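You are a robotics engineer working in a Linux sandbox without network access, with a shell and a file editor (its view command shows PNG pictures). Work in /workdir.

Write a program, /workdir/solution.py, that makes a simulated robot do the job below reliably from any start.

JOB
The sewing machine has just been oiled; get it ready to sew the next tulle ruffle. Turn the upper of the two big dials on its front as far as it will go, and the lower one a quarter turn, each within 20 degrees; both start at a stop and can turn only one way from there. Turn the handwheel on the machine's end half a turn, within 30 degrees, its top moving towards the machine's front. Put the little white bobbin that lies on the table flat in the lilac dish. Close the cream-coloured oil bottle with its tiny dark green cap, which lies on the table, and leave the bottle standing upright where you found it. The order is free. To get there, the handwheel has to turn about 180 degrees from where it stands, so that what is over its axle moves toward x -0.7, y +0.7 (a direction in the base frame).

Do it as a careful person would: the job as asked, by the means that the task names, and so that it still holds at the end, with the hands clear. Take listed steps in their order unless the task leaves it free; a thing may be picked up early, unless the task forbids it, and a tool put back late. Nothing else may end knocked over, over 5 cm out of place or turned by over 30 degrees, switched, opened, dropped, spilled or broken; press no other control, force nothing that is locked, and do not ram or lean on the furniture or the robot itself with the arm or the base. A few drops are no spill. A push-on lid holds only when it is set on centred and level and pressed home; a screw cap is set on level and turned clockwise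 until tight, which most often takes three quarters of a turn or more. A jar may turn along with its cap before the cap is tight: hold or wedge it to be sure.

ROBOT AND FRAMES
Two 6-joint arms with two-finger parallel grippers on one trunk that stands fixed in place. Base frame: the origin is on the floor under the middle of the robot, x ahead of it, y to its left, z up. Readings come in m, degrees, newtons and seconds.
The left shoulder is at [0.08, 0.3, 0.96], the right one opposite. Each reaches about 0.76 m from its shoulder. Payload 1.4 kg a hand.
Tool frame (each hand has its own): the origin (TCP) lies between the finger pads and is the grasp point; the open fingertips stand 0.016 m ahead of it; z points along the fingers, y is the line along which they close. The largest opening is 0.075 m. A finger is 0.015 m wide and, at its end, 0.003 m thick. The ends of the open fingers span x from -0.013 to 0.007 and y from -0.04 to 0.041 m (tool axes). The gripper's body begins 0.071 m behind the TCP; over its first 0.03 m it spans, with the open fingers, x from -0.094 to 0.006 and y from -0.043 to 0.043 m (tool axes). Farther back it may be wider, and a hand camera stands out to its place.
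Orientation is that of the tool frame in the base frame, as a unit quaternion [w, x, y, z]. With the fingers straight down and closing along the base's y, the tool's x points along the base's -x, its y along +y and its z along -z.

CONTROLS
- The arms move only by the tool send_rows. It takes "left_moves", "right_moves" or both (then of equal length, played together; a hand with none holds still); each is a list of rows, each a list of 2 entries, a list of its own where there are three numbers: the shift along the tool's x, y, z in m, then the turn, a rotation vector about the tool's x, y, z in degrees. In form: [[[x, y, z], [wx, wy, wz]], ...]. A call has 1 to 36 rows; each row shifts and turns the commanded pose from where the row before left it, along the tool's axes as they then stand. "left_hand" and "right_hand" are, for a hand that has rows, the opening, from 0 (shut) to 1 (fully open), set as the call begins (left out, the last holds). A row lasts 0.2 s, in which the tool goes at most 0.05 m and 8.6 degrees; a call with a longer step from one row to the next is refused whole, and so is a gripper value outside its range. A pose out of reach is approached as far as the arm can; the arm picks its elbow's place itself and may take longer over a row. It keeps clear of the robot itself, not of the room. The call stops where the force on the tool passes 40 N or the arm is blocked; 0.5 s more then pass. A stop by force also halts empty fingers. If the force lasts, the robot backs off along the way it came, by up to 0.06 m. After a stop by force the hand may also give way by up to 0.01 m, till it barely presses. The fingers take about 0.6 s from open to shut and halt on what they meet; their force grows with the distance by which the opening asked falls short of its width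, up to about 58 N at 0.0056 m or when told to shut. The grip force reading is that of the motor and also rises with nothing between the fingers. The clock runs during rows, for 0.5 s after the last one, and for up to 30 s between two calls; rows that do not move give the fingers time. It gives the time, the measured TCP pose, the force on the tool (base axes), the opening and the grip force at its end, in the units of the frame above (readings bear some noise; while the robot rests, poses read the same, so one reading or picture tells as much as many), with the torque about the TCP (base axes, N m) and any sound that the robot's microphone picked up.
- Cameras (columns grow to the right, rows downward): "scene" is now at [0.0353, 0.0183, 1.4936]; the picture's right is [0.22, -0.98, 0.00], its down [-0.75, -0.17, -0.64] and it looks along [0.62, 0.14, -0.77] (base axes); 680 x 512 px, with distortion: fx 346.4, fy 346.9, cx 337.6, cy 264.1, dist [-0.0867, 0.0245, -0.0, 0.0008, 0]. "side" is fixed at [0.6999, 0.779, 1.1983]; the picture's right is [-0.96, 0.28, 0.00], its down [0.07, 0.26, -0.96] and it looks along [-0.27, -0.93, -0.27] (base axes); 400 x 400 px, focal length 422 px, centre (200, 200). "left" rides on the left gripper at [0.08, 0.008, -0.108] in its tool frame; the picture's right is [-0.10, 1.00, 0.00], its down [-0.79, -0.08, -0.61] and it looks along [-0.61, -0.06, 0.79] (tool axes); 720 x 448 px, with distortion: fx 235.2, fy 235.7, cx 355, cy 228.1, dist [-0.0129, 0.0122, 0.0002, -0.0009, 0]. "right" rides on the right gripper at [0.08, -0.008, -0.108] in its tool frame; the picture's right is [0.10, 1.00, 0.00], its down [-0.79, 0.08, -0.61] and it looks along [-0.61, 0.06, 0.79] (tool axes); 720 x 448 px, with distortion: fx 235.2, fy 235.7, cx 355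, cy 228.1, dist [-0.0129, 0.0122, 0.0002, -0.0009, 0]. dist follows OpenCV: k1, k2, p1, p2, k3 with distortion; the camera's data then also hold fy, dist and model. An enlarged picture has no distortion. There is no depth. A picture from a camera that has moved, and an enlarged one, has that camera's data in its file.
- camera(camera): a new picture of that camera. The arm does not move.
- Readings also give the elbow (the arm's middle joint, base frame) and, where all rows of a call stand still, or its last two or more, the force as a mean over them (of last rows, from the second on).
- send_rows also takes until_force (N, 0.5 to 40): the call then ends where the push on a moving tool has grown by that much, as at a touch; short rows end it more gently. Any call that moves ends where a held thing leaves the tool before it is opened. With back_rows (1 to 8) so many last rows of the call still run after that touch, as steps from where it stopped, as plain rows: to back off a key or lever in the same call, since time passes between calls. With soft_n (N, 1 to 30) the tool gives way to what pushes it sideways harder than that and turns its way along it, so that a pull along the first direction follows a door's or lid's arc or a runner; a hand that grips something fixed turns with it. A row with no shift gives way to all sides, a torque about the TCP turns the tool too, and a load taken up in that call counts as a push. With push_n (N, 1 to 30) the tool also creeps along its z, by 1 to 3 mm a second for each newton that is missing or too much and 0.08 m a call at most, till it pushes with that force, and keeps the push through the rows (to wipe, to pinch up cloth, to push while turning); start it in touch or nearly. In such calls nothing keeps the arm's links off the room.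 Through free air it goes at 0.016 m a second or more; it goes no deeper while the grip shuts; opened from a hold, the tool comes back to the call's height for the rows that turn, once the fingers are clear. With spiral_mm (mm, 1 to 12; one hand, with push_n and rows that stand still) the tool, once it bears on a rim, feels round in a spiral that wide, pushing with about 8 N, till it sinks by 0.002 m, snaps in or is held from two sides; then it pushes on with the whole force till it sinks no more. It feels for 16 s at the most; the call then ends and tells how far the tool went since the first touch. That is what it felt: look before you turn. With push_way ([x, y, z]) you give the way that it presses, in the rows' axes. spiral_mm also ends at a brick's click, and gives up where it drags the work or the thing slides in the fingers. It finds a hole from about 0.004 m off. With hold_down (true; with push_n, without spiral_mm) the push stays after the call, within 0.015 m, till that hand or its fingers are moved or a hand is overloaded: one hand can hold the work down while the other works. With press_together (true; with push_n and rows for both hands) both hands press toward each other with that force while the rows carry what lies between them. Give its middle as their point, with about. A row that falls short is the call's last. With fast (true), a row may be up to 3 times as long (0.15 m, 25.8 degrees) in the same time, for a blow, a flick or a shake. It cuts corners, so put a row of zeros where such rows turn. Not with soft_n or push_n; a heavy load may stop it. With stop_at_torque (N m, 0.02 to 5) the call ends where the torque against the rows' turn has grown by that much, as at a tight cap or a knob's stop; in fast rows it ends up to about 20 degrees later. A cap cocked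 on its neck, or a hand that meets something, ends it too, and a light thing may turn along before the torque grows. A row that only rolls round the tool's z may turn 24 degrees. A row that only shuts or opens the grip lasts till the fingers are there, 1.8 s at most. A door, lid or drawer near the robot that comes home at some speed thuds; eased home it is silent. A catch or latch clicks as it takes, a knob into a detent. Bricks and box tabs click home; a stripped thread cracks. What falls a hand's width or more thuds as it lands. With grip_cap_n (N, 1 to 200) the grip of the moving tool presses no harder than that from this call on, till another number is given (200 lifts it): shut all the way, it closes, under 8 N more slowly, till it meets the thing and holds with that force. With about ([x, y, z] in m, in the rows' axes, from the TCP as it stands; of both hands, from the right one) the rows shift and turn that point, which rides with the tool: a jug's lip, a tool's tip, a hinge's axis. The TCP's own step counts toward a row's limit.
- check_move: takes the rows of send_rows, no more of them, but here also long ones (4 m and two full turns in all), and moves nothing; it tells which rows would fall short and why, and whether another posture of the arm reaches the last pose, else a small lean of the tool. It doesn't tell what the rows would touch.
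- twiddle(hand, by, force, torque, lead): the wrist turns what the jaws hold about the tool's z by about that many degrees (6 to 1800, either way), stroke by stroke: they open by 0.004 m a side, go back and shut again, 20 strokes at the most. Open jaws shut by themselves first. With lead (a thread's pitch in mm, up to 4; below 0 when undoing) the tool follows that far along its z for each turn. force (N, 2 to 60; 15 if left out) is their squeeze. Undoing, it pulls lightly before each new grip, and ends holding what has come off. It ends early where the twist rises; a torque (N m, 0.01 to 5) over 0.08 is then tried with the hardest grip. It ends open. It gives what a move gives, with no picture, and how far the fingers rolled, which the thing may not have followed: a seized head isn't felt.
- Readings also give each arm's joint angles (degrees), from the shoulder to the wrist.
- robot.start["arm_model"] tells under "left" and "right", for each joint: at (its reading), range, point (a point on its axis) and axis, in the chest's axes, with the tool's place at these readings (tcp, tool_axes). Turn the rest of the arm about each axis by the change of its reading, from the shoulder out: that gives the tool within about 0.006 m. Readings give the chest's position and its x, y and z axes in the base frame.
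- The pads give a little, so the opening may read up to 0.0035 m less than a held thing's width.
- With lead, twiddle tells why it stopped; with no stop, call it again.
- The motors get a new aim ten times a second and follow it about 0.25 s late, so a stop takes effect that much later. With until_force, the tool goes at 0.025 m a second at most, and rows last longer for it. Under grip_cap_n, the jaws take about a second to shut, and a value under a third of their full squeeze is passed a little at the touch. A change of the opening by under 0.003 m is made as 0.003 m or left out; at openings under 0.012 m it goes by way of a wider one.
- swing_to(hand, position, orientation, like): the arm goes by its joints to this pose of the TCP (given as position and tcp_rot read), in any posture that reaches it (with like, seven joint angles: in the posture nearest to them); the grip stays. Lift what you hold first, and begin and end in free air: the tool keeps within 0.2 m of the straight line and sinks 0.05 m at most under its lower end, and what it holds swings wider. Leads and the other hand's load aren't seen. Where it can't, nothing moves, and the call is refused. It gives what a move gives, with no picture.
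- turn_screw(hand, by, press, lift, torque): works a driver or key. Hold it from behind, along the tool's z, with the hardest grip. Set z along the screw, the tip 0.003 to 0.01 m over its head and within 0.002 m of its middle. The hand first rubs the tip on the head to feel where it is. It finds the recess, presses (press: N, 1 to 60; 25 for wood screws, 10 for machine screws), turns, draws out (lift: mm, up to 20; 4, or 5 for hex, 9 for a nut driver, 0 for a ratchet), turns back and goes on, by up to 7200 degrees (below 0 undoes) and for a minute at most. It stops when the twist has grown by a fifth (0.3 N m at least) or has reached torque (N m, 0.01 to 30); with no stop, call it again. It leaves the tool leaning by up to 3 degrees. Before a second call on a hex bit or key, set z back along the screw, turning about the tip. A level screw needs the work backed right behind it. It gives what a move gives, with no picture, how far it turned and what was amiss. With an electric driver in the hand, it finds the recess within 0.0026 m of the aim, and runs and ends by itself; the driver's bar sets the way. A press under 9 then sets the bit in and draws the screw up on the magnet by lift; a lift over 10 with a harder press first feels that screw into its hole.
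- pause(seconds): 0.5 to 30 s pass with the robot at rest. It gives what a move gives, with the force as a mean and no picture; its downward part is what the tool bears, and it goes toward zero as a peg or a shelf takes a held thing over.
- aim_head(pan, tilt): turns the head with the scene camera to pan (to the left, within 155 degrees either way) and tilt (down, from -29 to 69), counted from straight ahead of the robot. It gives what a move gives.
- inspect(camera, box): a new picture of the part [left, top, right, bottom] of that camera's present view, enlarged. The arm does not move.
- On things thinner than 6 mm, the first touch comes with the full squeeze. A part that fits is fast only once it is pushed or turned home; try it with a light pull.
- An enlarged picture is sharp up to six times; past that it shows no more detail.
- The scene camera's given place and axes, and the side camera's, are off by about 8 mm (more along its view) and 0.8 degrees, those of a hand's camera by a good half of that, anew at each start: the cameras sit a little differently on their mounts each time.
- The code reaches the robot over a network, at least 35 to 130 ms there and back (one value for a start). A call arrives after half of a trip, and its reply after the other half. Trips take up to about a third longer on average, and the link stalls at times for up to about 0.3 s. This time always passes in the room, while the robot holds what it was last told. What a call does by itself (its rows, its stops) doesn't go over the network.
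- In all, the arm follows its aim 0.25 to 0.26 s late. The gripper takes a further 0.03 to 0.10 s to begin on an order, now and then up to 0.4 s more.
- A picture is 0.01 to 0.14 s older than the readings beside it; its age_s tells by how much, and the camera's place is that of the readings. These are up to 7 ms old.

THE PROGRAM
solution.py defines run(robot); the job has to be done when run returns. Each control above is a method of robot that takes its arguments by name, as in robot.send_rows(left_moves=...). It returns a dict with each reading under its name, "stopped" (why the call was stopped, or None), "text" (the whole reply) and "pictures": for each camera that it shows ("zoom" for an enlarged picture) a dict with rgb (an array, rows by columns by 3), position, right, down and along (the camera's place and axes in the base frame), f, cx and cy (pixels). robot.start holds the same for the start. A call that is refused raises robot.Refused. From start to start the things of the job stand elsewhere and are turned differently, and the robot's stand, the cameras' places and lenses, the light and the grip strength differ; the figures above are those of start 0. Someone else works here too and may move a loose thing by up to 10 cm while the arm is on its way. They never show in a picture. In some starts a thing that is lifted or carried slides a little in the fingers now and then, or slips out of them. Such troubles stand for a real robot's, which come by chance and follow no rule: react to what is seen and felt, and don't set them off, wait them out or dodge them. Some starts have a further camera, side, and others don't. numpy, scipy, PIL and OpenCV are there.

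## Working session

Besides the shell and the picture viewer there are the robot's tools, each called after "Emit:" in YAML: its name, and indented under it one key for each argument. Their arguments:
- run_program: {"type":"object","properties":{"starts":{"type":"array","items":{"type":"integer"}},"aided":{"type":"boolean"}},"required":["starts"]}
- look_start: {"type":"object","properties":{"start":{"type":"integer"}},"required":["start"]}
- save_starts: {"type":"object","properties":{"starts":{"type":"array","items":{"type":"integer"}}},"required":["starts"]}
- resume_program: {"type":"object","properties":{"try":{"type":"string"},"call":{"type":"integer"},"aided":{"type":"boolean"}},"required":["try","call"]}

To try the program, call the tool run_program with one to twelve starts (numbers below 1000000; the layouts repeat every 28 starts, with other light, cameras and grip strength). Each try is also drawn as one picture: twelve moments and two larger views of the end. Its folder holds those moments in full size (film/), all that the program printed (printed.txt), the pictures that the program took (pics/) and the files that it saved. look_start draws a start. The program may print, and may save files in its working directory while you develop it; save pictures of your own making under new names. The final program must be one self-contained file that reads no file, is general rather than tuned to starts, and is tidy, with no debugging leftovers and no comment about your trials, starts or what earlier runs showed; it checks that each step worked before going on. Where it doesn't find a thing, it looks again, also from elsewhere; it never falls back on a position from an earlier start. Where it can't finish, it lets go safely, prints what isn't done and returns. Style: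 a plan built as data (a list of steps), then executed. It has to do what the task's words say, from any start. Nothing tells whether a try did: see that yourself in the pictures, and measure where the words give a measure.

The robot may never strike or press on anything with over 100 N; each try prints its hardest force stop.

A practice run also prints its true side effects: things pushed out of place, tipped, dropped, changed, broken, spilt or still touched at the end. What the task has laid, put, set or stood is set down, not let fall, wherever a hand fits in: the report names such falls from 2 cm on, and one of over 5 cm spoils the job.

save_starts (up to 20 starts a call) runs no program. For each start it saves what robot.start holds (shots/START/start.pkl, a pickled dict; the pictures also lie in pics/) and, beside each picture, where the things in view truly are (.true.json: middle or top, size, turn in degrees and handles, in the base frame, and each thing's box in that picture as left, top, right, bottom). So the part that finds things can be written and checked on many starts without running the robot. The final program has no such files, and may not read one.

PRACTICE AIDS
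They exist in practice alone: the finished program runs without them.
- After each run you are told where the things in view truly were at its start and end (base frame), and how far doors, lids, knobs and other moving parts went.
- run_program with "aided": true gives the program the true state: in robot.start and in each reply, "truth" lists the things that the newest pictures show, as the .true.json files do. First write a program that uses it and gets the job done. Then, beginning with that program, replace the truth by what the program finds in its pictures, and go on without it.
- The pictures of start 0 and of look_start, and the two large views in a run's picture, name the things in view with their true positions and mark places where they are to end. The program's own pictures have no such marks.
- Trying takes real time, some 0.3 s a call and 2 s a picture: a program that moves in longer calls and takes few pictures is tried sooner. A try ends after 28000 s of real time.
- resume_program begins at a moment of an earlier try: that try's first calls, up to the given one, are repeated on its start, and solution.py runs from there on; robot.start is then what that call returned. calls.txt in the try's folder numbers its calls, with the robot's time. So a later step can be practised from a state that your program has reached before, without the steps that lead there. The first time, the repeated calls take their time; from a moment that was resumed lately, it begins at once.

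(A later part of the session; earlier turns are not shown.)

```bash
cd /workdir && sed -n 1,420p solution.py
```

```text
"""Get a freshly oiled sewing machine ready: two dials, the handwheel, a bobbin and a bottle cap.

Lengths are in metres and angles in degrees. The head camera surveys the table, the hand
cameras are registered against that survey, and every step is measured again after it is done.
"""
import heapq
from collections import defaultdict
from contextlib import suppress
from dataclasses import dataclass, replace
from functools import cached_property

import cv2
import numpy as np
from scipy import ndimage
from scipy.optimize import least_squares
from scipy.spatial.transform import Rotation

UP = np.array([0.0, 0.0, 1.0])
TABLE = 0.75
WORKSPACE = np.array([0.42, 0.08, TABLE])
FINGERTIP = np.array([0.0, 0.0, 0.016])
FULL_OPENING = 0.075


class Trouble(Exception):
    """A step did not go as planned; the message says what was seen or felt."""


class Stopped(Trouble):
    """The robot ended a move early."""


# ---------------------------------------------------------------- geometry

def unit(v):
    v = np.asarray(v, float)
    return v / np.linalg.norm(v, axis=-1, keepdims=True)


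def turn(axis, degrees):
    """Rotation matrices about one axis, for one angle or an array of them."""
    degrees = np.asarray(degrees, float)
    vectors = degrees.reshape(-1, 1) * unit(axis)
    return Rotation.from_rotvec(vectors, degrees=True).as_matrix().reshape(degrees.shape + (3, 3))


def rotation_vector(matrix):
    flat = Rotation.from_matrix(matrix.reshape(-1, 3, 3)).as_rotvec(degrees=True)
    return flat.reshape(matrix.shape[:-1])


def rotation_matrix(vector):
    return Rotation.from_rotvec(vector, degrees=True).as_matrix()


def apply(matrices, vectors):
    return np.einsum('...ij,...j->...i', matrices, vectors)


def pointing(heading, dip, roll=0.0):
    """Tool axes for fingers that point along a heading, dipped below level, camera underneath."""
    level = np.array([[0.0, 0.0, 1.0], [0.0, 1.0, 0.0], [-1.0, 0.0, 0.0]])
    return turn(UP, heading) @ turn([0, 1, 0], dip) @ turn([1, 0, 0], roll) @ level


def ring(radius, count=24, first=0.0, last=360.0):
    angles = np.radians(np.linspace(first, last, count, endpoint=False))
    return radius * np.stack([np.cos(angles), np.sin(angles), np.zeros(count)], -1)


def grid(*axes):
    return np.stack(np.meshgrid(*axes, indexing='ij'), -1).reshape(-1, len(axes))


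def wrap(degrees):
    return (degrees + 180.0) % 360.0 - 180.0


def minimise(misses, x, slack=1.0, step=0.03):
    """Least squares from x on that gives little weight to misses beyond the slack."""
    def slopes(x):
        return np.transpose([misses(x + nudge) - misses(x - nudge) for nudge in step * np.eye(len(x))]) / (2 * step)

    return least_squares(misses, x, slopes, loss='cauchy', f_scale=slack, max_nfev=40).x


# ---------------------------------------------------------------- pictures

def blur(image, sigma):
    return cv2.GaussianBlur(np.asarray(image, np.float32), (0, 0), sigma)


@dataclass
class View:
    """A picture with its camera; the columns of axes are right, down and along."""
    rgb: np.ndarray
    position: np.ndarray
    axes: np.ndarray
    focal: np.ndarray
    centre: np.ndarray
    distortion: np.ndarray

    @classmethod
    def of(cls, picture):
        axes = np.array([picture[name] for name in ('right', 'down', 'along')], float).T
        return cls(np.asarray(picture['rgb']), np.array(picture['position'], float),
                   Rotation.from_matrix(axes).as_matrix(),
                   np.array([picture['f'], picture.get('fy', picture['f'])], float),
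                   np.array([picture['cx'], picture['cy']], float),
                   np.array(picture.get('dist', np.zeros(5)), float))

    @property
    def size(self):
        return np.array(self.rgb.shape[1::-1])

    @cached_property
    def smooth(self):
        return blur(self.rgb, 0.7)

    @cached_property
    def wood(self):
        """The colour of the table's wood."""
        pixels = self.smooth[::3, ::3].reshape(-1, 3) + 4
        red, green, blue = pixels.T
        wood = pixels[(red > 1.2 * green) & (green > 1.2 * blue) & (red > 40)]
        return np.median(wood, 0) if len(wood) > 300 else np.percentile(pixels, 90, axis=0) * [0.68, 0.5, 0.325]

    @cached_property
    def tones(self):
        """Coolness, pinkness and lightness of each pixel, as logarithms relative to the table's wood."""
        relative = np.log((self.smooth + 4) / self.wood)
        return (relative @ [[-1, 1, 0], [0, -2, 1], [1, 1, 0]]).astype(np.float32)

    @cached_property
    def edges(self):
        """Sharp edges as unit vectors at twice the angle of their normals; soft shading and grain give little."""
        down, right = np.gradient(blur(self.rgb, 1.0) - blur(self.rgb, 3.0), axis=(0, 1))
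        power = np.sum(right ** 2 + down ** 2, -1, keepdims=True)
        return np.stack([right ** 2 - down ** 2, 2 * right * down], -1).sum(2) / (power + 4 * np.median(power) + 0.05)

    def _bend(self, xy):
        k1, k2, p1, p2, k3 = self.distortion
        x, y = xy[..., 0], xy[..., 1]
        r2 = np.minimum(x * x + y * y, 4.0)
        radial = k1 * r2 + k2 * r2 ** 2 + k3 * r2 ** 3
        return np.stack([x * radial + 2 * p1 * x * y + p2 * (r2 + 2 * x * x),
                         y * radial + p1 * (r2 + 2 * y * y) + 2 * p2 * x * y], -1)

    def project(self, points):
        local = (np.asarray(points) - self.position) @ self.axes
        xy = local[..., :2] / np.maximum(local[..., 2:], 1e-3)
        if self.distortion.any():
            xy = xy + self._bend(xy)
        return self.centre + self.focal * xy

    def rays(self, pixels):
        seen = xy = (np.asarray(pixels, float) - self.centre) / self.focal
        for _ in range(8):
            xy = seen - self._bend(xy)
        return unit(np.concatenate([xy, np.ones_like(xy[..., :1])], -1) @ self.axes.T)

    def at_height(self, pixels, height):
        rays = self.rays(pixels)
        return self.position + rays * (height - self.position[2]) / rays[..., 2:]

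    def shows(self, points, margin=0):
        pixels = self.project(points)
        return np.all((pixels >= margin) & (pixels <= self.size - 1 - margin), -1)

    def towards(self, point):
        """Two directions across the line of sight to a point, and the one along it."""
        sight = unit(point - self.position)
        sideways = unit(np.cross(sight, UP))
        return np.array([sideways, np.cross(sight, sideways), sight])

    def pixel_size(self, point):
        return (point - self.position) @ self.axes[:, 2] / self.focal[0]

    def sample(self, image, points, outside=0.0):
        """Values of an image of this view where the points appear."""
        pixels = self.project(points)
        flat = pixels.reshape(-1, 2).T[::-1]
        planes = image[..., None] if image.ndim == 2 else image
        values = [ndimage.map_coordinates(planes[..., k], flat, np.float32, order=1, cval=outside)
                  for k in range(planes.shape[2])]
        return np.stack(values, -1).reshape(pixels.shape[:-1] + image.shape[2:])

    def moved(self, shift, rotation):
        return replace(self, position=self.position + shift, axes=rotation @ self.axes)

    def box_around(self, point, span):
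        half = max(span / 2 / self.pixel_size(point), 12)
        middle = np.clip(self.project(point), 8, self.size - 8)
        corners = np.clip([middle - half, middle + half], 0, self.size)
        return [int(v) for v in corners.ravel()]


# ---------------------------------------------------------------- arms

class Arm:
    """One arm, moved in joint space.

    The cameras measure its errors: an offset between each motor's reading and its joint, and a shift
    between the robot's frame and the one the head sees. Poses given and taken are corrected for both.
    """
    JOINTS = [0, 1, 3, 4, 5, 6]
    PLAY = np.array([0.15, 0.5, 0.3, 0.15, 0.2, 0.15])
    MOST_LAG = np.array([0.8, 2.0, 2.2, 1.8, 1.2, 1.0])
    STIFFNESS = np.array([1.4, 1.4, 1.4, 0.175, 0.175, 0.175])
    MOBILITY = np.array([1.0, 0.5, 1.0, 1.5, 1.0, 0.3])
    DOUBT = np.array([0.7, 0.7, 0.7, 2.0, 2.0, 2.0, 0.012, 0.012, 0.012])

    def __init__(self, robot, side):
        self.robot, self.side, self.reading = robot, side, robot.start
        model = robot.start['arm_model'][side]
        chest = np.array(robot.start['chest position'])
        self.zero = np.array(model['at'])[self.JOINTS]
        self.limits = np.array(model['range'])[self.JOINTS]
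        self.pivots = np.array(model['point'])[self.JOINTS] + chest
        self.spindles = unit(np.array(model['axis'])[self.JOINTS])
        self.tcp = np.array(model['tcp']) + chest
        self.tool = Rotation.from_matrix(np.array(model['tool_axes']).T).as_matrix()
        self.offset, self.shift = np.zeros(6), np.zeros(3)
        self.aim = self.motors
        point, axes = self.forward(self.aim)
        camera = View.of(robot.start['pictures'][side])
        self.mount = replace(camera, position=(camera.position - point) @ axes, axes=axes.T @ camera.axes)
        self.mount_error = np.zeros(3)

    def chain(self, joints):
        """Tool point, tool axes, joint pivots and joint spindles for any array of joint angles."""
        joints = np.asarray(joints, float)
        axes, shift = np.eye(3), np.broadcast_to(self.shift, joints.shape[:-1] + (3,))
        pivots, spindles = [], []
        for k in range(6):
            pivots.append(apply(axes, self.pivots[k]) + shift)
            spindles.append(np.broadcast_to(apply(axes, self.spindles[k]), shift.shape))
            axes = axes @ turn(self.spindles[k], joints[..., k] - self.zero[k])
            shift = pivots[k] - apply(axes, self.pivots[k])
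        return apply(axes, self.tcp) + shift, axes @ self.tool, np.stack(pivots, -2), np.stack(spindles, -2)

    def forward(self, joints):
        return self.chain(joints)[:2]

    def linearise(self, joints, point, axes):
        """The Jacobian (per degree) and the remaining shift and turn (radians) to a pose."""
        at, facing, pivots, spindles = self.chain(joints)
        columns = np.concatenate([np.cross(spindles, at[..., None, :] - pivots), spindles], -1)
        twist = np.radians(rotation_vector(axes @ np.swapaxes(facing, -1, -2)))
        return np.radians(np.swapaxes(columns, -1, -2)), np.concatenate([point - at, twist], -1)

    def inverse(self, point, axes, seed=None):
        """Joint angles for any array of poses, and whether each is reached with room to spare."""
        shape = np.broadcast_shapes(np.shape(point)[:-1], np.shape(axes)[:-2])
        joints = np.broadcast_to([0, 25, 100, 0, 90, 0] if seed is None else seed, shape + (6,))
        scale = np.array([1, 1, 1, 0.2, 0.2, 0.2])
        for _ in range(25):
            jacobian, error = self.linearise(joints, point, axes)
            jacobian, error = jacobian * scale[:, None], error * scale
            miss = np.linalg.norm(error, axis=-1)
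            if miss.max() < 2e-5:
                break
            across = np.swapaxes(jacobian, -1, -2)
            step = np.linalg.solve(across @ jacobian + 2e-8 * np.eye(6), across @ error[..., None])[..., 0]
            step /= np.maximum(1, np.abs(step).max(-1, keepdims=True) / 25)
            joints = np.clip(joints + step, *(self.limits.T + self.offset))
        return joints, (miss < 5e-4) & self.allowed(joints)

    def allowed(self, joints, slack=0.0):
        """Whether postures keep off the joint limits and the stretched elbow and folded wrist."""
        low = np.maximum(self.limits[:, 0] + 3, [-180, -180, 30, -180, 14, -180])
        high = np.minimum(self.limits[:, 1] - 3, [180, 180, 165, 180, 166, 180])
        motors = joints - self.offset
        return np.all((motors >= low - slack) & (motors <= high + slack), -1)

    def stretch(self, joints, easy):
        """By how many degrees the elbow is straighter than an easy bend; a straight arm is unsteady."""
        return np.maximum(easy - (joints - self.offset)[..., 2], 0)

    def read(self, name):
        return np.array(self.reading[f'{self.side}_{name}'])

    @property
    def motors(self):
        """The motors' angles, refined with the finer reading of the tool's pose."""
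        joints = self.read('joint angles')[self.JOINTS]
        axes = Rotation.from_quat(np.roll(self.read('tcp_rot'), -1)).as_matrix()
        jacobian, error = self.linearise(joints, self.read('position') + self.shift, axes)
        weight = 1 / np.array([5e-5, 5e-5, 5e-5, 1e-3, 1e-3, 1e-3])
        system = np.vstack([jacobian * weight[:, None], np.eye(6) / 0.03])
        return joints + np.linalg.lstsq(system, np.r_[error * weight, np.zeros(6)], rcond=None)[0]

    @property
    def joints(self):
        return self.motors + self.offset

    @property
    def point(self):
        return self.forward(self.joints)[0]

    @property
    def axes(self):
        return self.forward(self.joints)[1]

    @property
    def width(self):
        return float(self.read('gripper_width'))

    def anchor(self):
        """Set the commanded pose to where the tool is, so that it is known exactly."""
        self.aim = self.motors
        point, axes = self.forward(self.aim)
        self.reading = self.robot.swing_to(
            hand=self.side, position=(point - self.shift).tolist(), like=self.read('joint angles').tolist(),
            orientation=np.roll(Rotation.from_matrix(axes).as_quat(), 1).tolist())

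    def command(self, aims, opening=None, **options):
        """Send one row for each set of motor angles."""
        for first in range(0, len(aims), 36):
            points, axes = self.forward(np.vstack([self.aim, aims[first:first + 36]]))
            back = np.swapaxes(axes[:-1], -1, -2)
            rows = np.stack([apply(back, np.diff(points, axis=0)), rotation_vector(back @ axes[1:])], 1)
            options[f'{self.side}_moves'] = rows.tolist()
            if opening is not None:
                options[f'{self.side}_hand'] = float(np.clip(opening / FULL_OPENING, 0, 1))
            self.reading = self.robot.send_rows(**options)
            self.aim = np.array(aims[first:first + 36][-1])
            if self.reading['stopped']:
                reason = self.reading['stopped']
                self.anchor()
                raise Stopped(f'the {self.side} arm was stopped ({reason})')

    def steer(self, aims, speed=0.2, **options):
        """Run through a list of motor angles at an even pace that eases in and out."""
        aims = np.vstack([self.aim, aims])
        dense = np.concatenate([np.linspace(a, b, 8, endpoint=False) for a, b in zip(aims, aims[1:])] + [aims[-1:]])
        points, axes = self.forward(dense)
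        twist = np.linalg.norm(rotation_vector(np.swapaxes(axes[:-1], -1, -2) @ axes[1:]), axis=-1)
        effort = np.max([np.linalg.norm(np.diff(points, axis=0), axis=-1), twist * 0.0055,
                         np.abs(np.diff(dense, axis=0)).max(-1) * 0.004], 0)
        rows = np.r_[0, np.cumsum(effort + 1e-9)] / (0.2 * speed)
        pace = np.r_[0.5, np.ones(max(int(np.ceil(rows[-1] - 1)), 0)), 0.4, 0.1]
        marks = np.cumsum(pace) / pace.sum() * rows[-1]
        self.command(np.stack([np.interp(marks, rows, column) for column in dense.T], -1), **options)

    def follow(self, path, speed=0.2, **options):
        """Follow true joint angles, leading each motor by the play in its joint."""
        path = np.atleast_2d(path) - self.offset
        steps = np.diff(np.vstack([self.motors, path]), axis=0)
        lead, aims = self.aim - self.motors, []
        for target, step in zip(path, steps):
            lead = np.clip(lead + 4 * step, -self.PLAY, self.PLAY)
            aims.append(target + lead)
        self.steer(aims, speed, **options)

    def trail(self, points, axes):
        """Joint angles along a run of close poses, each solved from the one before."""
        path = [self.joints]
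        for point, facing in zip(points, axes):
            joints, _ = self.inverse(point, facing, path[-1])
            if (np.linalg.norm(self.forward(joints)[0] - point) > 0.003 or np.abs(joints - path[-1]).max() > 25
                    or not self.allowed(joints, slack=10)):
                raise Trouble(f'the {self.side} arm cannot reach {np.round(point, 3)}')
            path.append(joints)
        return np.array(path[1:])

    def line(self, point, axes=None):
        """Joint angles along the straight line from the present pose to another."""
        start, facing = self.forward(self.joints)
        twist = rotation_vector((facing if axes is None else axes) @ facing.T)
        count = int(max(np.linalg.norm(point - start) / 0.01, np.linalg.norm(twist) / 5)) + 1
        share = np.arange(1, count + 1)[:, None] / count
        return self.trail(start + share * (point - start), rotation_matrix(share * twist) @ facing)

    def slide(self, point, axes=None, speed=0.08, **options):
        self.follow(self.line(point, axes), speed, **options)

    def settle(self, point, tolerance=0.001, tries=8):
        """Creep onto a point, favouring the joints that have the least play to take up, and never pressing hard."""
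        for _ in range(tries):
            jacobian, error = self.linearise(self.joints, point, self.axes)
            if np.linalg.norm(error[:3]) < tolerance:
                break
            before, mobility = self.motors, self.MOBILITY
            for _ in range(3):
                step = mobility * (np.linalg.pinv(jacobian[:3] * mobility) @ error[:3])
                slack = np.maximum(self.PLAY - np.sign(step) * (self.aim - before), 0)
                mobility = self.MOBILITY / (1 + slack / 0.4)
            aim = self.aim + step + np.sign(step) * np.minimum(slack, 5 * np.abs(step))
            aim = np.clip(aim, before - self.MOST_LAG, before + self.MOST_LAG)
            self.command([(self.aim + aim) / 2, aim, aim])
        return point - self.point

    def bearing(self, joints, force, tip):
        """Motor angles at which a point of the tool, held in this posture, pushes with a force."""
        point, axes, pivots, spindles = self.chain(joints)
        torques = np.cross(spindles, point + axes @ tip - pivots) @ force
        return joints - self.offset + torques / self.STIFFNESS

    def grip(self, opening, force=None):
        """Set the opening and wait for the fingers."""
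        options = {} if force is None else {'grip_cap_n': force}
        self.command([self.aim] * 5, opening, **options)

    def expected_view(self, joints=None):
        point, axes = self.forward(self.joints if joints is None else joints)
        return replace(self.mount, position=point + axes @ (self.mount.position + self.mount_error),
                       axes=axes @ self.mount.axes)

    def look(self, point=None, span=None):
        """A picture from the hand, enlarged around a point if one is given, with its true camera."""
        if point is None:
            picture = self.robot.camera(camera=self.side)['pictures'][self.side]
        else:
            box = self.expected_view().box_around(point, span)
            picture = self.robot.inspect(camera=self.side, box=box)['pictures']['zoom']
        view = View.of(picture)
        (read_point, read_axes), (point, axes) = self.forward(self.motors), self.forward(self.joints)
        place = (view.position + self.shift - read_point) @ read_axes + self.mount_error
        return replace(view, position=point + axes @ place, axes=axes @ read_axes.T @ view.axes)
```

Emit:
run_program:
  starts: [345660,217758,644032,84042,840325,420104]

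```text
start 345660: the program ran to its end; ended at 587 s after 340 calls; force stops 0; side effects: none; picture: runs/039_start345660/film.png
truly, at the start (base frame, m): stitch length dial middle [0.772, 0.103, 0.971], turned to 0.0 degrees (shut 0.0, open 180.0); stitch pattern dial middle [0.77, 0.101, 0.873], turned to 0.0 degrees (shut 0.0, open 180.0); handwheel middle [0.769, -0.012, 0.964], turned to 0.0 degrees (shut 0.0, open 360.0); wound bobbin middle [0.441, 0.151, 0.756], turned -2.0 degrees; lilac dish top [0.396, 0.071, 0.754], turned -142.0 degrees; machine oil bottle middle [0.493, -0.135, 0.818], turned 40.0 degrees; starch spray bottle middle [0.627, -0.172, 0.865], turned 173.0 degrees; lilac dish middle [0.396, 0.071, 0.761], turned -142.0 degrees; starch spray trigger middle [0.63, -0.15, 0.94], turned to -0.0 degrees (shut 0.0, open 22.0); gathered tulle ruffle middle [0.681, 0.338, 0.78], its own corners [[0.586, 0.308, 0.751], [0.715, 0.427, 0.786], [0.722, 0.435, 0.812], [0.605, 0.328, 0.816]], 44% lying open; starch spray bottle middle [0.709, -0.169, 0.865], turned 177.0 degrees; sewing machine plug middle [0.272, 0.06, 0.668], turned -45.0 degrees; starch spray trigger middle [0.71, -0.148, 0.94], turned to -0.0 degrees (shut 0.0, open 22.0); oil bottle cap middle [0.665, -0.085, 0.757], turned -135.0 degrees; flowered saucer middle [0.639, 0.029, 0.764], turned -135.0 degrees; power switch middle [0.746, 0.027, 0.861], turned to 14.0 degrees (shut -14.0, open 14.0)
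truly, at the end (base frame, m): stitch length dial middle [0.772, 0.103, 0.971], turned to 179.9 degrees (shut 0.0, open 180.0); stitch pattern dial middle [0.77, 0.101, 0.873], turned to 90.0 degrees (shut 0.0, open 180.0); handwheel middle [0.769, -0.012, 0.964], turned to 186.4 degrees (shut 0.0, open 360.0); wound bobbin middle [0.394, 0.071, 0.76], turned -16.0 degrees; lilac dish top [0.396, 0.071, 0.754], turned -142.0 degrees; machine oil bottle middle [0.489, -0.144, 0.818], turned 41.0 degrees; oil bottle cap middle [0.489, -0.144, 0.883], turned -100.0 degrees; starch spray trigger middle [0.63, -0.15, 0.94], turned to -0.0 degrees (shut 0.0, open 22.0); starch spray bottle middle [0.627, -0.172, 0.865], turned 173.0 degrees; starch spray trigger middle [0.71, -0.148, 0.94], turned to -0.0 degrees (shut 0.0, open 22.0); starch spray bottle middle [0.709, -0.169, 0.865], turned 177.0 degrees; tulle roll middle [0.615, -0.742, 1.22], turned -135.0 degrees
truly, parts that move: stitch length dial turns from 0 (shut) to 180 (open) degrees: 0 at the start, 0 to 179.9 on the way, 179.9 at the end; stitch pattern dial turns from 0 (shut) to 180 (open) degrees: 0 at the start, 0 to 90 on the way, 90 at the end; handwheel turns from 0 (shut) to 360 (open) degrees: 0 at the start, -0.1 to 186.4 on the way, 186.4 at the end; starch spray trigger turns from 0 (shut) to 22 (open) degrees: -0 at the start, -0 to -0 on the way, -0 at the end; starch spray trigger turns from 0 (shut) to 22 (open) degrees: -0 at the start, -0 to -0 on the way, -0 at the end; power switch turns from -14 (shut) to 14 (open) degrees: 14 at the start, 14 to 14 on the way, 14 at the end; bobbin winder slides from 0 (shut) to 8 (open) mm: 0 at the start, 0 to 0 on the way, 0 at the end; winder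 shaft turns from 0 (shut) to 360 (open) degrees: -0 at the start, -0 to -0 on the way, -0 at the end

start 217758: the program ran to its end; ended at 571 s after 336 calls; force stops 0; side effects: none; picture: runs/039_start217758/film.png
truly, at the start (base frame, m): stitch length dial middle [0.772, 0.103, 0.971], turned to 0.0 degrees (shut 0.0, open 180.0); stitch pattern dial middle [0.77, 0.101, 0.873], turned to 0.0 degrees (shut 0.0, open 180.0); handwheel middle [0.769, -0.012, 0.964], turned to 0.0 degrees (shut 0.0, open 360.0); wound bobbin middle [0.337, 0.033, 0.756], turned -56.0 degrees; lilac dish top [0.459, 0.156, 0.754], turned 53.0 degrees; machine oil bottle middle [0.4, -0.037, 0.818], turned -63.0 degrees; lilac dish middle [0.459, 0.156, 0.761], turned 53.0 degrees; starch spray bottle middle [0.627, -0.172, 0.865], turned 173.0 degrees; starch spray trigger middle [0.63, -0.15, 0.94], turned to -0.0 degrees (shut 0.0, open 22.0); gathered tulle ruffle middle [0.681, 0.338, 0.78], its own corners [[0.586, 0.308, 0.751], [0.715, 0.427, 0.786], [0.722, 0.435, 0.812], [0.605, 0.328, 0.816]], 44% lying open; starch spray bottle middle [0.709, -0.169, 0.865], turned 177.0 degrees; sewing machine plug middle [0.272, 0.06, 0.668], turned -45.0 degrees; starch spray trigger middle [0.71, -0.148, 0.94], turned to -0.0 degrees (shut 0.0, open 22.0); oil bottle cap middle [0.665, -0.085, 0.757], turned -135.0 degrees; flowered saucer middle [0.639, 0.029, 0.764], turned -135.0 degrees; power switch middle [0.746, 0.027, 0.861], turned to 14.0 degrees (shut -14.0, open 14.0)
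truly, at the end (base frame, m): stitch length dial middle [0.772, 0.103, 0.971], turned to 179.9 degrees (shut 0.0, open 180.0); stitch pattern dial middle [0.77, 0.101, 0.873], turned to 90.0 degrees (shut 0.0, open 180.0); handwheel middle [0.769, -0.012, 0.964], turned to 186.7 degrees (shut 0.0, open 360.0); wound bobbin middle [0.459, 0.157, 0.76], turned -97.0 degrees; lilac dish top [0.459, 0.156, 0.754], turned 53.0 degrees; machine oil bottle middle [0.398, -0.04, 0.818], turned -63.0 degrees; starch spray trigger middle [0.63, -0.15, 0.94], turned to -0.0 degrees (shut 0.0, open 22.0); starch spray bottle middle [0.627, -0.172, 0.865], turned 173.0 degrees; oil bottle cap middle [0.398, -0.04, 0.883], turned -107.0 degrees; starch spray trigger middle [0.71, -0.148, 0.94], turned to -0.0 degrees (shut 0.0, open 22.0); starch spray bottle middle [0.709, -0.169, 0.865], turned 177.0 degrees; tulle roll middle [0.615, -0.742, 1.22], turned -135.0 degrees
truly, parts that move: stitch length dial turns from 0 (shut) to 180 (open) degrees: 0 at the start, 0 to 179.9 on the way, 179.9 at the end; stitch pattern dial turns from 0 (shut) to 180 (open) degrees: 0 at the start, 0 to 90.1 on the way, 90 at the end; handwheel turns from 0 (shut) to 360 (open) degrees: 0 at the start, 0 to 186.7 on the way, 186.7 at the end; starch spray trigger turns from 0 (shut) to 22 (open) degrees: -0 at the start, -0 to -0 on the way, -0 at the end; starch spray trigger turns from 0 (shut) to 22 (open) degrees: -0 at the start, -0 to -0 on the way, -0 at the end; power switch turns from -14 (shut) to 14 (open) degrees: 14 at the start, 14 to 14 on the way, 14 at the end; starch spray trigger turns from 0 (shut) to 22 (open) degrees: -0 at the start, -0 to -0 on the way, -0 at the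 end; bobbin winder slides from 0 (shut) to 8 (open) mm: 0 at the start, 0 to 0 on the way, 0 at the end

start 644032: the program ran to its end; ended at 586 s after 349 calls; force stops 0; side effects: none; picture: runs/039_start644032/film.png
truly, at the start (base frame, m): stitch length dial middle [0.772, 0.103, 0.971], turned to 0.0 degrees (shut 0.0, open 180.0); stitch pattern dial middle [0.77, 0.101, 0.873], turned to 0.0 degrees (shut 0.0, open 180.0); handwheel middle [0.769, -0.012, 0.964], turned to 0.0 degrees (shut 0.0, open 360.0); wound bobbin middle [0.353, 0.117, 0.756], turned 98.0 degrees; lilac dish top [0.466, 0.125, 0.754], turned 2.0 degrees; machine oil bottle middle [0.455, -0.016, 0.818], turned -106.0 degrees; lilac dish middle [0.466, 0.125, 0.761], turned 2.0 degrees; starch spray bottle middle [0.627, -0.172, 0.865], turned 173.0 degrees; starch spray trigger middle [0.63, -0.15, 0.94], turned to -0.0 degrees (shut 0.0, open 22.0); gathered tulle ruffle middle [0.681, 0.338, 0.78], its own corners [[0.586, 0.308, 0.751], [0.715, 0.427, 0.786], [0.722, 0.435, 0.812], [0.605, 0.328, 0.816]], 44% lying open; starch spray bottle middle [0.709, -0.169, 0.865], turned 177.0 degrees; starch spray trigger middle [0.71, -0.148, 0.94], turned to -0.0 degrees (shut 0.0, open 22.0); sewing machine plug middle [0.272, 0.06, 0.668], turned -45.0 degrees; oil bottle cap middle [0.665, -0.085, 0.757], turned -135.0 degrees; flowered saucer middle [0.639, 0.029, 0.764], turned -135.0 degrees; power switch middle [0.746, 0.027, 0.861], turned to 14.0 degrees (shut -14.0, open 14.0)
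truly, at the end (base frame, m): stitch length dial middle [0.772, 0.103, 0.971], turned to 179.9 degrees (shut 0.0, open 180.0); stitch pattern dial middle [0.77, 0.101, 0.873], turned to 90.0 degrees (shut 0.0, open 180.0); handwheel middle [0.769, -0.012, 0.964], turned to 184.9 degrees (shut 0.0, open 360.0); wound bobbin middle [0.464, 0.126, 0.76], turned 107.0 degrees; lilac dish top [0.466, 0.125, 0.754], turned 2.0 degrees; machine oil bottle middle [0.454, -0.018, 0.818], turned -107.0 degrees; starch spray trigger middle [0.63, -0.15, 0.94], turned to -0.0 degrees (shut 0.0, open 22.0); starch spray bottle middle [0.627, -0.172, 0.865], turned 173.0 degrees; starch spray trigger middle [0.71, -0.148, 0.94], turned to -0.0 degrees (shut 0.0, open 22.0); oil bottle cap middle [0.454, -0.018, 0.883], turned -95.0 degrees; starch spray bottle middle [0.709, -0.169, 0.865], turned 177.0 degrees; tulle roll middle [0.615, -0.742, 1.22], turned -135.0 degrees
truly, parts that move: stitch length dial turns from 0 (shut) to 180 (open) degrees: 0 at the start, 0 to 179.9 on the way, 179.9 at the end; stitch pattern dial turns from 0 (shut) to 180 (open) degrees: 0 at the start, 0 to 90.4 on the way, 90 at the end; handwheel turns from 0 (shut) to 360 (open) degrees: 0 at the start, -0.1 to 184.9 on the way, 184.9 at the end; starch spray trigger turns from 0 (shut) to 22 (open) degrees: -0 at the start, -0 to -0 on the way, -0 at the end; starch spray trigger turns from 0 (shut) to 22 (open) degrees: -0 at the start, -0 to -0 on the way, -0 at the end; power switch turns from -14 (shut) to 14 (open) degrees: 14 at the start, 14 to 14 on the way, 14 at the end; bobbin winder slides from 0 (shut) to 8 (open) mm: 0 at the start, 0 to 0 on the way, 0 at the end; winder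 shaft turns from 0 (shut) to 360 (open) degrees: -0 at the start, -0 to -0 on the way, -0 at the end

start 84042: the program ran to its end; ended at 482 s after 289 calls; force stops 0; side effects: none; picture: runs/039_start84042/film.png
truly, at the start (base frame, m): stitch length dial middle [0.631, 0.244, 0.971], turned to 0.0 degrees (shut 0.0, open 180.0); stitch pattern dial middle [0.628, 0.243, 0.873], turned to 0.0 degrees (shut 0.0, open 180.0); handwheel middle [0.628, 0.13, 0.964], turned to 0.0 degrees (shut 0.0, open 360.0); wound bobbin middle [0.214, 0.16, 0.756], turned -63.0 degrees; lilac dish top [0.286, 0.334, 0.754], turned -16.0 degrees; machine oil bottle middle [0.391, 0.059, 0.818], turned 109.0 degrees; lilac dish middle [0.286, 0.334, 0.761], turned -16.0 degrees; flowered saucer middle [0.498, 0.17, 0.764], turned -135.0 degrees; power switch middle [0.604, 0.169, 0.861], turned to 14.0 degrees (shut -14.0, open 14.0); gathered tulle ruffle middle [0.54, 0.479, 0.78], its own corners [[0.445, 0.45, 0.751], [0.574, 0.569, 0.786], [0.581, 0.576, 0.812], [0.464, 0.469, 0.816]], 44% lying open; starch spray bottle middle [0.486, -0.03, 0.865], turned 173.0 degrees; bobbin winder middle [0.64, 0.191, 1.029], slid to 0.0 (shut 0.0, open 0.008); oil bottle cap middle [0.523, 0.057, 0.757], turned -135.0 degrees; starch spray trigger middle [0.489, -0.009, 0.94], turned to -0.0 degrees (shut 0.0, open 22.0); winder shaft middle [0.649, 0.182, 1.03], turned to -0.0 degrees (shut 0.0, open 360.0); starch spray bottle middle [0.568, -0.028, 0.865], turned 177.0 degrees
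truly, at the end (base frame, m): stitch length dial middle [0.631, 0.244, 0.971], turned to 179.5 degrees (shut 0.0, open 180.0); stitch pattern dial middle [0.628, 0.243, 0.873], turned to 90.2 degrees (shut 0.0, open 180.0); handwheel middle [0.628, 0.13, 0.964], turned to 180.8 degrees (shut 0.0, open 360.0); wound bobbin middle [0.286, 0.335, 0.76], turned -112.0 degrees; lilac dish top [0.286, 0.334, 0.754], turned -16.0 degrees; machine oil bottle middle [0.389, 0.06, 0.818], turned 109.0 degrees; tulle roll middle [0.474, -0.601, 1.22], turned -135.0 degrees; tulle roll middle [0.417, -0.7, 1.22], turned -135.0 degrees; starch spray trigger middle [0.489, -0.009, 0.94], turned to -0.0 degrees (shut 0.0, open 22.0); gathered tulle ruffle middle [0.539, 0.479, 0.779], its own corners [[0.444, 0.449, 0.751], [0.574, 0.569, 0.786], [0.581, 0.576, 0.811], [0.463, 0.469, 0.816]], 44% lying open; lilac dish middle [0.286, 0.334, 0.761], turned -16.0 degrees; starch spray bottle middle [0.486, -0.03, 0.865], turned 173.0 degrees; starch spray trigger middle [0.569, -0.006, 0.94], turned to -0.0 degrees (shut 0.0, open 22.0); starch spray bottle middle [0.568, -0.028, 0.865], turned 177.0 degrees
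truly, parts that move: stitch length dial turns from 0 (shut) to 180 (open) degrees: 0 at the start, 0 to 179.5 on the way, 179.5 at the end; stitch pattern dial turns from 0 (shut) to 180 (open) degrees: 0 at the start, 0 to 90.7 on the way, 90.2 at the end; handwheel turns from 0 (shut) to 360 (open) degrees: 0 at the start, -0.2 to 180.8 on the way, 180.8 at the end; power switch turns from -14 (shut) to 14 (open) degrees: 14 at the start, 14 to 14 on the way, 14 at the end; bobbin winder slides from 0 (shut) to 8 (open) mm: 0 at the start, 0 to 0 on the way, 0 at the end; starch spray trigger turns from 0 (shut) to 22 (open) degrees: -0 at the start, -0 to -0 on the way, -0 at the end; winder shaft turns from 0 (shut) to 360 (open) degrees: -0 at the start, -0 to -0 on the way, 0 at the end; stitch width wheel turns from -50 (shut) to 50 (open) degrees: -0 at the start, -0 to -0 on the way, 0 at the end

start 840325: the program ran to its end; ended at 486 s after 281 calls; force stops 0; side effects: none; picture: runs/039_start840325/film.png
truly, at the start (base frame, m): stitch length dial middle [0.666, 0.138, 0.971], turned to 0.0 degrees (shut 0.0, open 180.0); stitch pattern dial middle [0.664, 0.137, 0.873], turned to 0.0 degrees (shut 0.0, open 180.0); handwheel middle [0.663, 0.024, 0.964], turned to 0.0 degrees (shut 0.0, open 360.0); wound bobbin middle [0.214, 0.108, 0.756], turned -176.0 degrees; lilac dish top [0.318, 0.112, 0.754], turned 154.0 degrees; machine oil bottle middle [0.346, -0.076, 0.818], turned 44.0 degrees; starch spray bottle middle [0.521, -0.136, 0.865], turned 173.0 degrees; gathered tulle ruffle middle [0.575, 0.373, 0.78], its own corners [[0.48, 0.344, 0.751], [0.609, 0.463, 0.786], [0.616, 0.47, 0.812], [0.499, 0.363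, 0.816]], 44% lying open; starch spray trigger middle [0.524, -0.115, 0.94], turned to -0.0 degrees (shut 0.0, open 22.0); lilac dish middle [0.318, 0.112, 0.761], turned 154.0 degrees; starch spray bottle middle [0.603, -0.134, 0.865], turned 177.0 degrees; starch spray trigger middle [0.604, -0.112, 0.94], turned to -0.0 degrees (shut 0.0, open 22.0); flowered saucer middle [0.533, 0.064, 0.764], turned -135.0 degrees; oil bottle cap middle [0.559, -0.049, 0.757], turned -135.0 degrees; power switch middle [0.64, 0.063, 0.861], turned to 14.0 degrees (shut -14.0, open 14.0); bobbin winder middle [0.676, 0.085, 1.029], slid to 0.0 (shut 0.0, open 0.008)
truly, at the end (base frame, m): stitch length dial middle [0.666, 0.138, 0.971], turned to 179.7 degrees (shut 0.0, open 180.0); stitch pattern dial middle [0.664, 0.137, 0.873], turned to 90.0 degrees (shut 0.0, open 180.0); handwheel middle [0.663, 0.024, 0.964], turned to 185.9 degrees (shut 0.0, open 360.0); wound bobbin middle [0.32, 0.113, 0.76], turned -147.0 degrees; lilac dish top [0.318, 0.112, 0.754], turned 154.0 degrees; machine oil bottle middle [0.342, -0.074, 0.818], turned 43.0 degrees; starch spray trigger middle [0.524, -0.115, 0.94], turned to -0.0 degrees (shut 0.0, open 22.0); starch spray bottle middle [0.521, -0.136, 0.865], turned 173.0 degrees; starch spray trigger middle [0.604, -0.112, 0.94], turned to -0.0 degrees (shut 0.0, open 22.0); tulle roll middle [0.509, -0.707, 1.22], turned -135.0 degrees; oil bottle cap middle [0.342, -0.074, 0.883], turned -162.0 degrees; starch spray bottle middle [0.603, -0.134, 0.865], turned 177.0 degrees
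truly, parts that move: stitch length dial turns from 0 (shut) to 180 (open) degrees: 0 at the start, 0 to 179.7 on the way, 179.7 at the end; stitch pattern dial turns from 0 (shut) to 180 (open) degrees: 0 at the start, 0 to 90 on the way, 90 at the end; handwheel turns from 0 (shut) to 360 (open) degrees: 0 at the start, 0 to 185.9 on the way, 185.9 at the end; starch spray trigger turns from 0 (shut) to 22 (open) degrees: -0 at the start, -0 to -0 on the way, -0 at the end; starch spray trigger turns from 0 (shut) to 22 (open) degrees: -0 at the start, -0 to -0 on the way, -0 at the end; power switch turns from -14 (shut) to 14 (open) degrees: 14 at the start, 14 to 14 on the way, 14 at the end; bobbin winder slides from 0 (shut) to 8 (open) mm: 0 at the start, 0 to 0 on the way, 0 at the end; starch spray trigger turns from 0 (shut) to 22 (open) degrees: -0 at the start, -0 to -0 on the way, -0 at the end

start 420104: the program ran to its end; ended at 793 s after 537 calls; force stops 0; side effects: oil bottle/cap tipped; picture: runs/039_start420104/film.png
truly, at the start (base frame, m): stitch length dial middle [0.772, 0.103, 0.971], turned to 0.0 degrees (shut 0.0, open 180.0); stitch pattern dial middle [0.77, 0.101, 0.873], turned to 0.0 degrees (shut 0.0, open 180.0); handwheel middle [0.769, -0.012, 0.964], turned to 0.0 degrees (shut 0.0, open 360.0); wound bobbin middle [0.378, 0.107, 0.756], turned -14.0 degrees; lilac dish top [0.465, 0.077, 0.754], turned 121.0 degrees; machine oil bottle middle [0.402, 0.001, 0.818], turned -67.0 degrees; starch spray bottle middle [0.627, -0.172, 0.865], turned 173.0 degrees; lilac dish middle [0.465, 0.077, 0.761], turned 121.0 degrees; starch spray trigger middle [0.63, -0.15, 0.94], turned to -0.0 degrees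 (shut 0.0, open 22.0); gathered tulle ruffle middle [0.681, 0.338, 0.78], its own corners [[0.586, 0.308, 0.751], [0.715, 0.427, 0.786], [0.722, 0.435, 0.812], [0.605, 0.328, 0.816]], 44% lying open; starch spray bottle middle [0.709, -0.169, 0.865], turned 177.0 degrees; sewing machine plug middle [0.272, 0.06, 0.668], turned -45.0 degrees; starch spray trigger middle [0.71, -0.148, 0.94], turned to -0.0 degrees (shut 0.0, open 22.0); oil bottle cap middle [0.665, -0.085, 0.757], turned -135.0 degrees; flowered saucer middle [0.639, 0.029, 0.764], turned -135.0 degrees; power switch middle [0.746, 0.027, 0.861], turned to 14.0 degrees (shut -14.0, open 14.0)
truly, at the end (base frame, m): stitch length dial middle [0.772, 0.103, 0.971], turned to 179.9 degrees (shut 0.0, open 180.0); stitch pattern dial middle [0.77, 0.101, 0.873], turned to 90.0 degrees (shut 0.0, open 180.0); handwheel middle [0.769, -0.012, 0.964], turned to 185.2 degrees (shut 0.0, open 360.0); wound bobbin middle [0.464, 0.077, 0.76], turned -24.0 degrees; lilac dish top [0.465, 0.077, 0.754], turned 121.0 degrees; machine oil bottle middle [0.402, 0.001, 0.818], turned -67.0 degrees; starch spray trigger middle [0.63, -0.15, 0.94], turned to -0.0 degrees (shut 0.0, open 22.0); starch spray bottle middle [0.627, -0.172, 0.865], turned 173.0 degrees; starch spray trigger middle [0.71, -0.148, 0.94], turned to -0.0 degrees (shut 0.0, open 22.0); starch spray bottle middle [0.709, -0.169, 0.865], turned 177.0 degrees
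truly, parts that move: stitch length dial turns from 0 (shut) to 180 (open) degrees: 0 at the start, 0 to 179.9 on the way, 179.9 at the end; stitch pattern dial turns from 0 (shut) to 180 (open) degrees: 0 at the start, 0 to 90.2 on the way, 90 at the end; handwheel turns from 0 (shut) to 360 (open) degrees: 0 at the start, 0 to 204.6 on the way, 185.2 at the end; starch spray trigger turns from 0 (shut) to 22 (open) degrees: -0 at the start, -0 to -0 on the way, -0 at the end; starch spray trigger turns from 0 (shut) to 22 (open) degrees: -0 at the start, -0 to -0 on the way, -0 at the end; power switch turns from -14 (shut) to 14 (open) degrees: 14 at the start, 14 to 14 on the way, 14 at the end; starch spray trigger turns from 0 (shut) to 22 (open) degrees: -0 at the start, -0 to -0 on the way, -0 at the end; bobbin winder slides from 0 (shut) to 8 (open) mm: 0 at the start, 0 to 0 on the way, 0 at the end
close the oil bottle: the right arm was stopped (stopped in row 3 (right hand): the held thing left the tool; the commanded pose is now the measured one)
close the oil bottle: the cap is nowhere to be seen
close the oil bottle: the cap is nowhere to be seen
close the oil bottle: the cap is nowhere to be seen
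close the oil bottle: the cap is nowhere to be seen
close the oil bottle: the cap is nowhere to be seen
Not done: close the oil bottle.
```

View /workdir/runs/039_start420104/film.png

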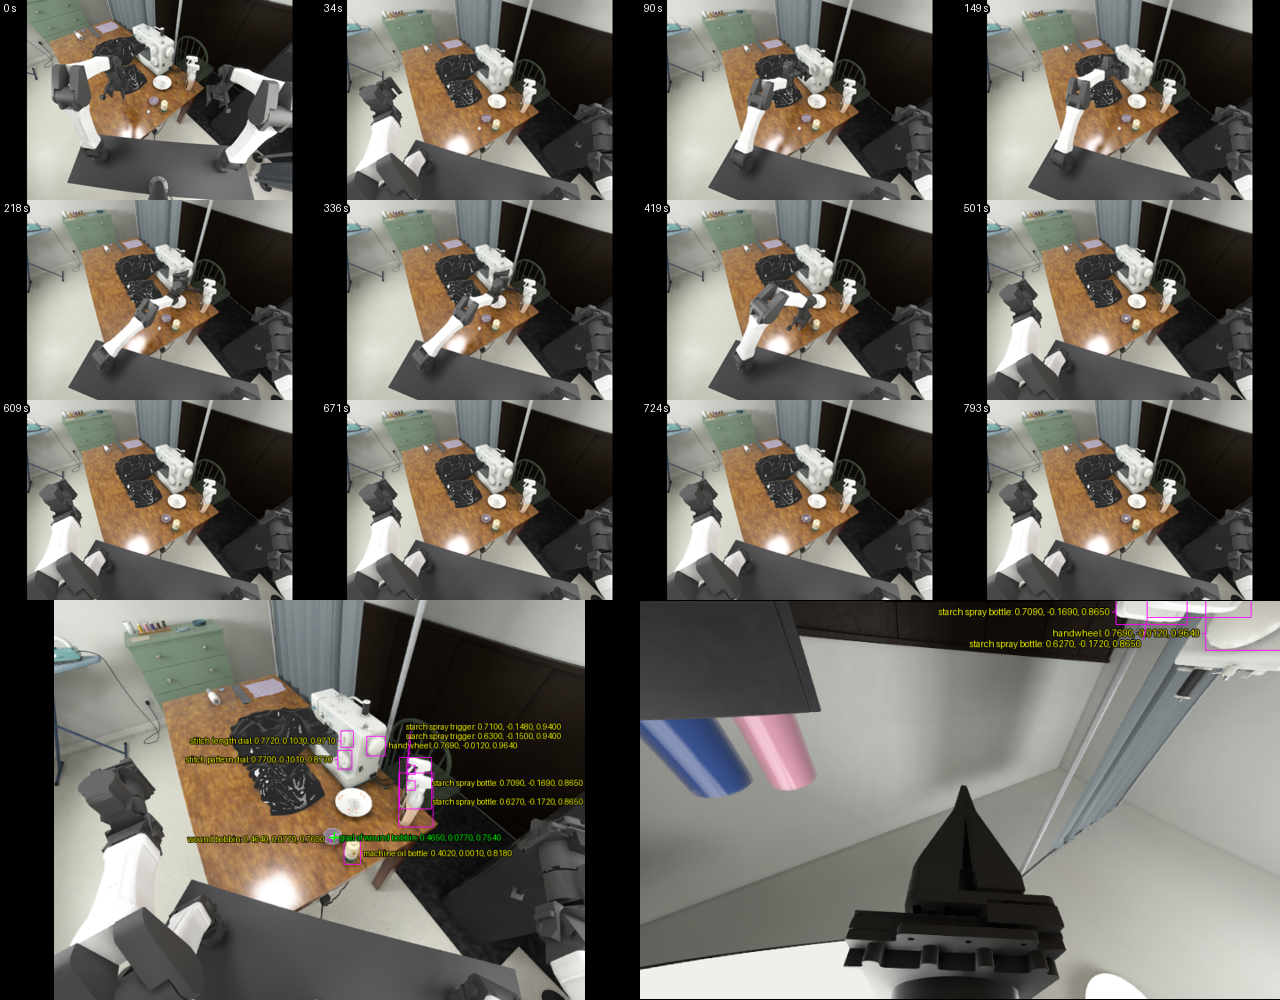

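```bash
cd /workdir && ls runs/039_start420104 && ls runs/039_start420104/pics | grep png | tr '\n' ' ' && wc -l runs/039_start420104/calls.txt && grep -n -i "left the tool\|stopped" runs/039_start420104/calls.txt | cut -c1-250
```

```text
calls.txt
film
film.png
pics
printed.txt
solution.py
000_left.png 000_right.png 000_scene.png 000_side.png 005_zoom.png 010_zoom.png 012_scene.png 013_zoom.png 015_scene.png 016_zoom.png 017_zoom.png 018_scene.png 019_zoom.png 020_zoom.png 021_zoom.png 023_zoom.png 027_left.png 033_right.png 037_zoom.png 043_zoom.png 081_scene.png 082_zoom.png 083_zoom.png 084_scene.png 085_zoom.png 086_zoom.png 091_zoom.png 109_scene.png 110_zoom.png 111_zoom.png 112_scene.png 113_zoom.png 114_zoom.png 120_zoom.png 125_zoom.png 141_zoom.png 155_zoom.png 172_zoom.png 185_zoom.png 202_zoom.png 215_scene.png 216_zoom.png 217_zoom.png 221_zoom.png 226_zoom.png 241_scene.png 242_zoom.png 243_zoom.png 244_scene.png 245_zoom.png 246_zoom.png 247_zoom.png 248_zoom.png 249_zoom.png 250_zoom.png 251_zoom.png 252_zoom.png 256_zoom.png 258_zoom.png 264_zoom.png 269_zoom.png 271_zoom.png 272_zoom.png 276_zoom.png 277_zoom.png 283_scene.png 284_zoom.png 285_zoom.png 286_zoom.png 287_zoom.png 288_scene.png 289_zoom.png 290_zoom.png 291_zoom.png 292_zoom.png 293_zoom.png 294_zoom.png 295_zoom.png 296_zoom.png 301_zoom.png 304_zoom.png 312_zoom.png 318_scene.png 319_zoom.png 320_zoom.png 321_zoom.png 322_zoom.png 323_zoom.png 324_zoom.png 325_zoom.png 326_zoom.png 327_zoom.png 328_zoom.png 329_zoom.png 330_zoom.png 331_zoom.png 332_zoom.png 333_zoom.png 334_zoom.png 335_zoom.png 336_zoom.png 337_zoom.png 340_left.png 341_zoom.png 344_left.png 345_zoom.png 349_left.png 350_zoom.png 353_left.png 354_zoom.png 359_right.png 360_zoom.png 363_right.png 364_zoom.png 367_scene.png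 368_zoom.png 369_zoom.png 370_zoom.png 371_zoom.png 372_zoom.png 373_zoom.png 374_zoom.png 375_zoom.png 376_zoom.png 377_zoom.png 378_zoom.png 379_zoom.png 380_zoom.png 381_zoom.png 382_zoom.png 383_zoom.png 384_zoom.png 385_zoom.png 386_zoom.png 389_left.png 390_zoom.png 393_left.png 394_zoom.png 398_left.png 399_zoom.png 402_left.png 403_zoom.png 408_right.png 409_zoom.png 412_right.png 413_zoom.png 416_scene.png 417_zoom.png 418_zoom.png 419_zoom.png 420_zoom.png 421_zoom.png 422_zoom.png 423_zoom.png 424_zoom.png 425_zoom.png 426_zoom.png 427_zoom.png 428_zoom.png 429_zoom.png 430_zoom.png 431_zoom.png 432_zoom.png 433_zoom.png 434_zoom.png 435_zoom.png 438_left.png 439_zoom.png 442_left.png 443_zoom.png 446_left.png 447_zoom.png 451_left.png 452_zoom.png 457_right.png 458_zoom.png 461_right.png 462_zoom.png 465_scene.png 466_zoom.png 467_scene.png 468_zoom.png 469_zoom.png 470_scene.png 471_zoom.png 472_zoom.png 473_scene.png 474_zoom.png 475_zoom.png 476_scene.png 477_zoom.png 478_zoom.png 479_zoom.png 480_zoom.png 481_scene.png 482_zoom.png 483_zoom.png 484_zoom.png 485_zoom.png 486_zoom.png 487_zoom.png 488_zoom.png 489_zoom.png 490_zoom.png 491_zoom.png 492_zoom.png 493_zoom.png 494_zoom.png 495_zoom.png 496_zoom.png 497_zoom.png 498_zoom.png 499_zoom.png 500_zoom.png 503_left.png 504_zoom.png 507_left.png 508_zoom.png 511_left.png 512_zoom.png 515_left.png 516_zoom.png 522_right.png 523_zoom.png 526_right.png 527_zoom.png 530_scene.png 531_zoom.png 532_zoom.png 533_zoom.png 534_zoom.png 535_zoom.png 536_zoom.png 537_zoom.png 538_zoom.png 539_zoom.png 540_zoom.png 541_zoom.png 542_zoom.png 543_zoom.png 544_zoom.png 545_zoom.png 546_zoom.png 547_zoom.png 548_zoom.png 549_zoom.png 552_left.png 553_zoom.png 556_left.png 557_zoom.png 560_left.png 561_zoom.png 564_left.png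 565_zoom.png 571_right.png 572_zoom.png 575_right.png 576_zoom.png 579_scene.png 580_zoom.png 537 runs/039_start420104/calls.txt
```

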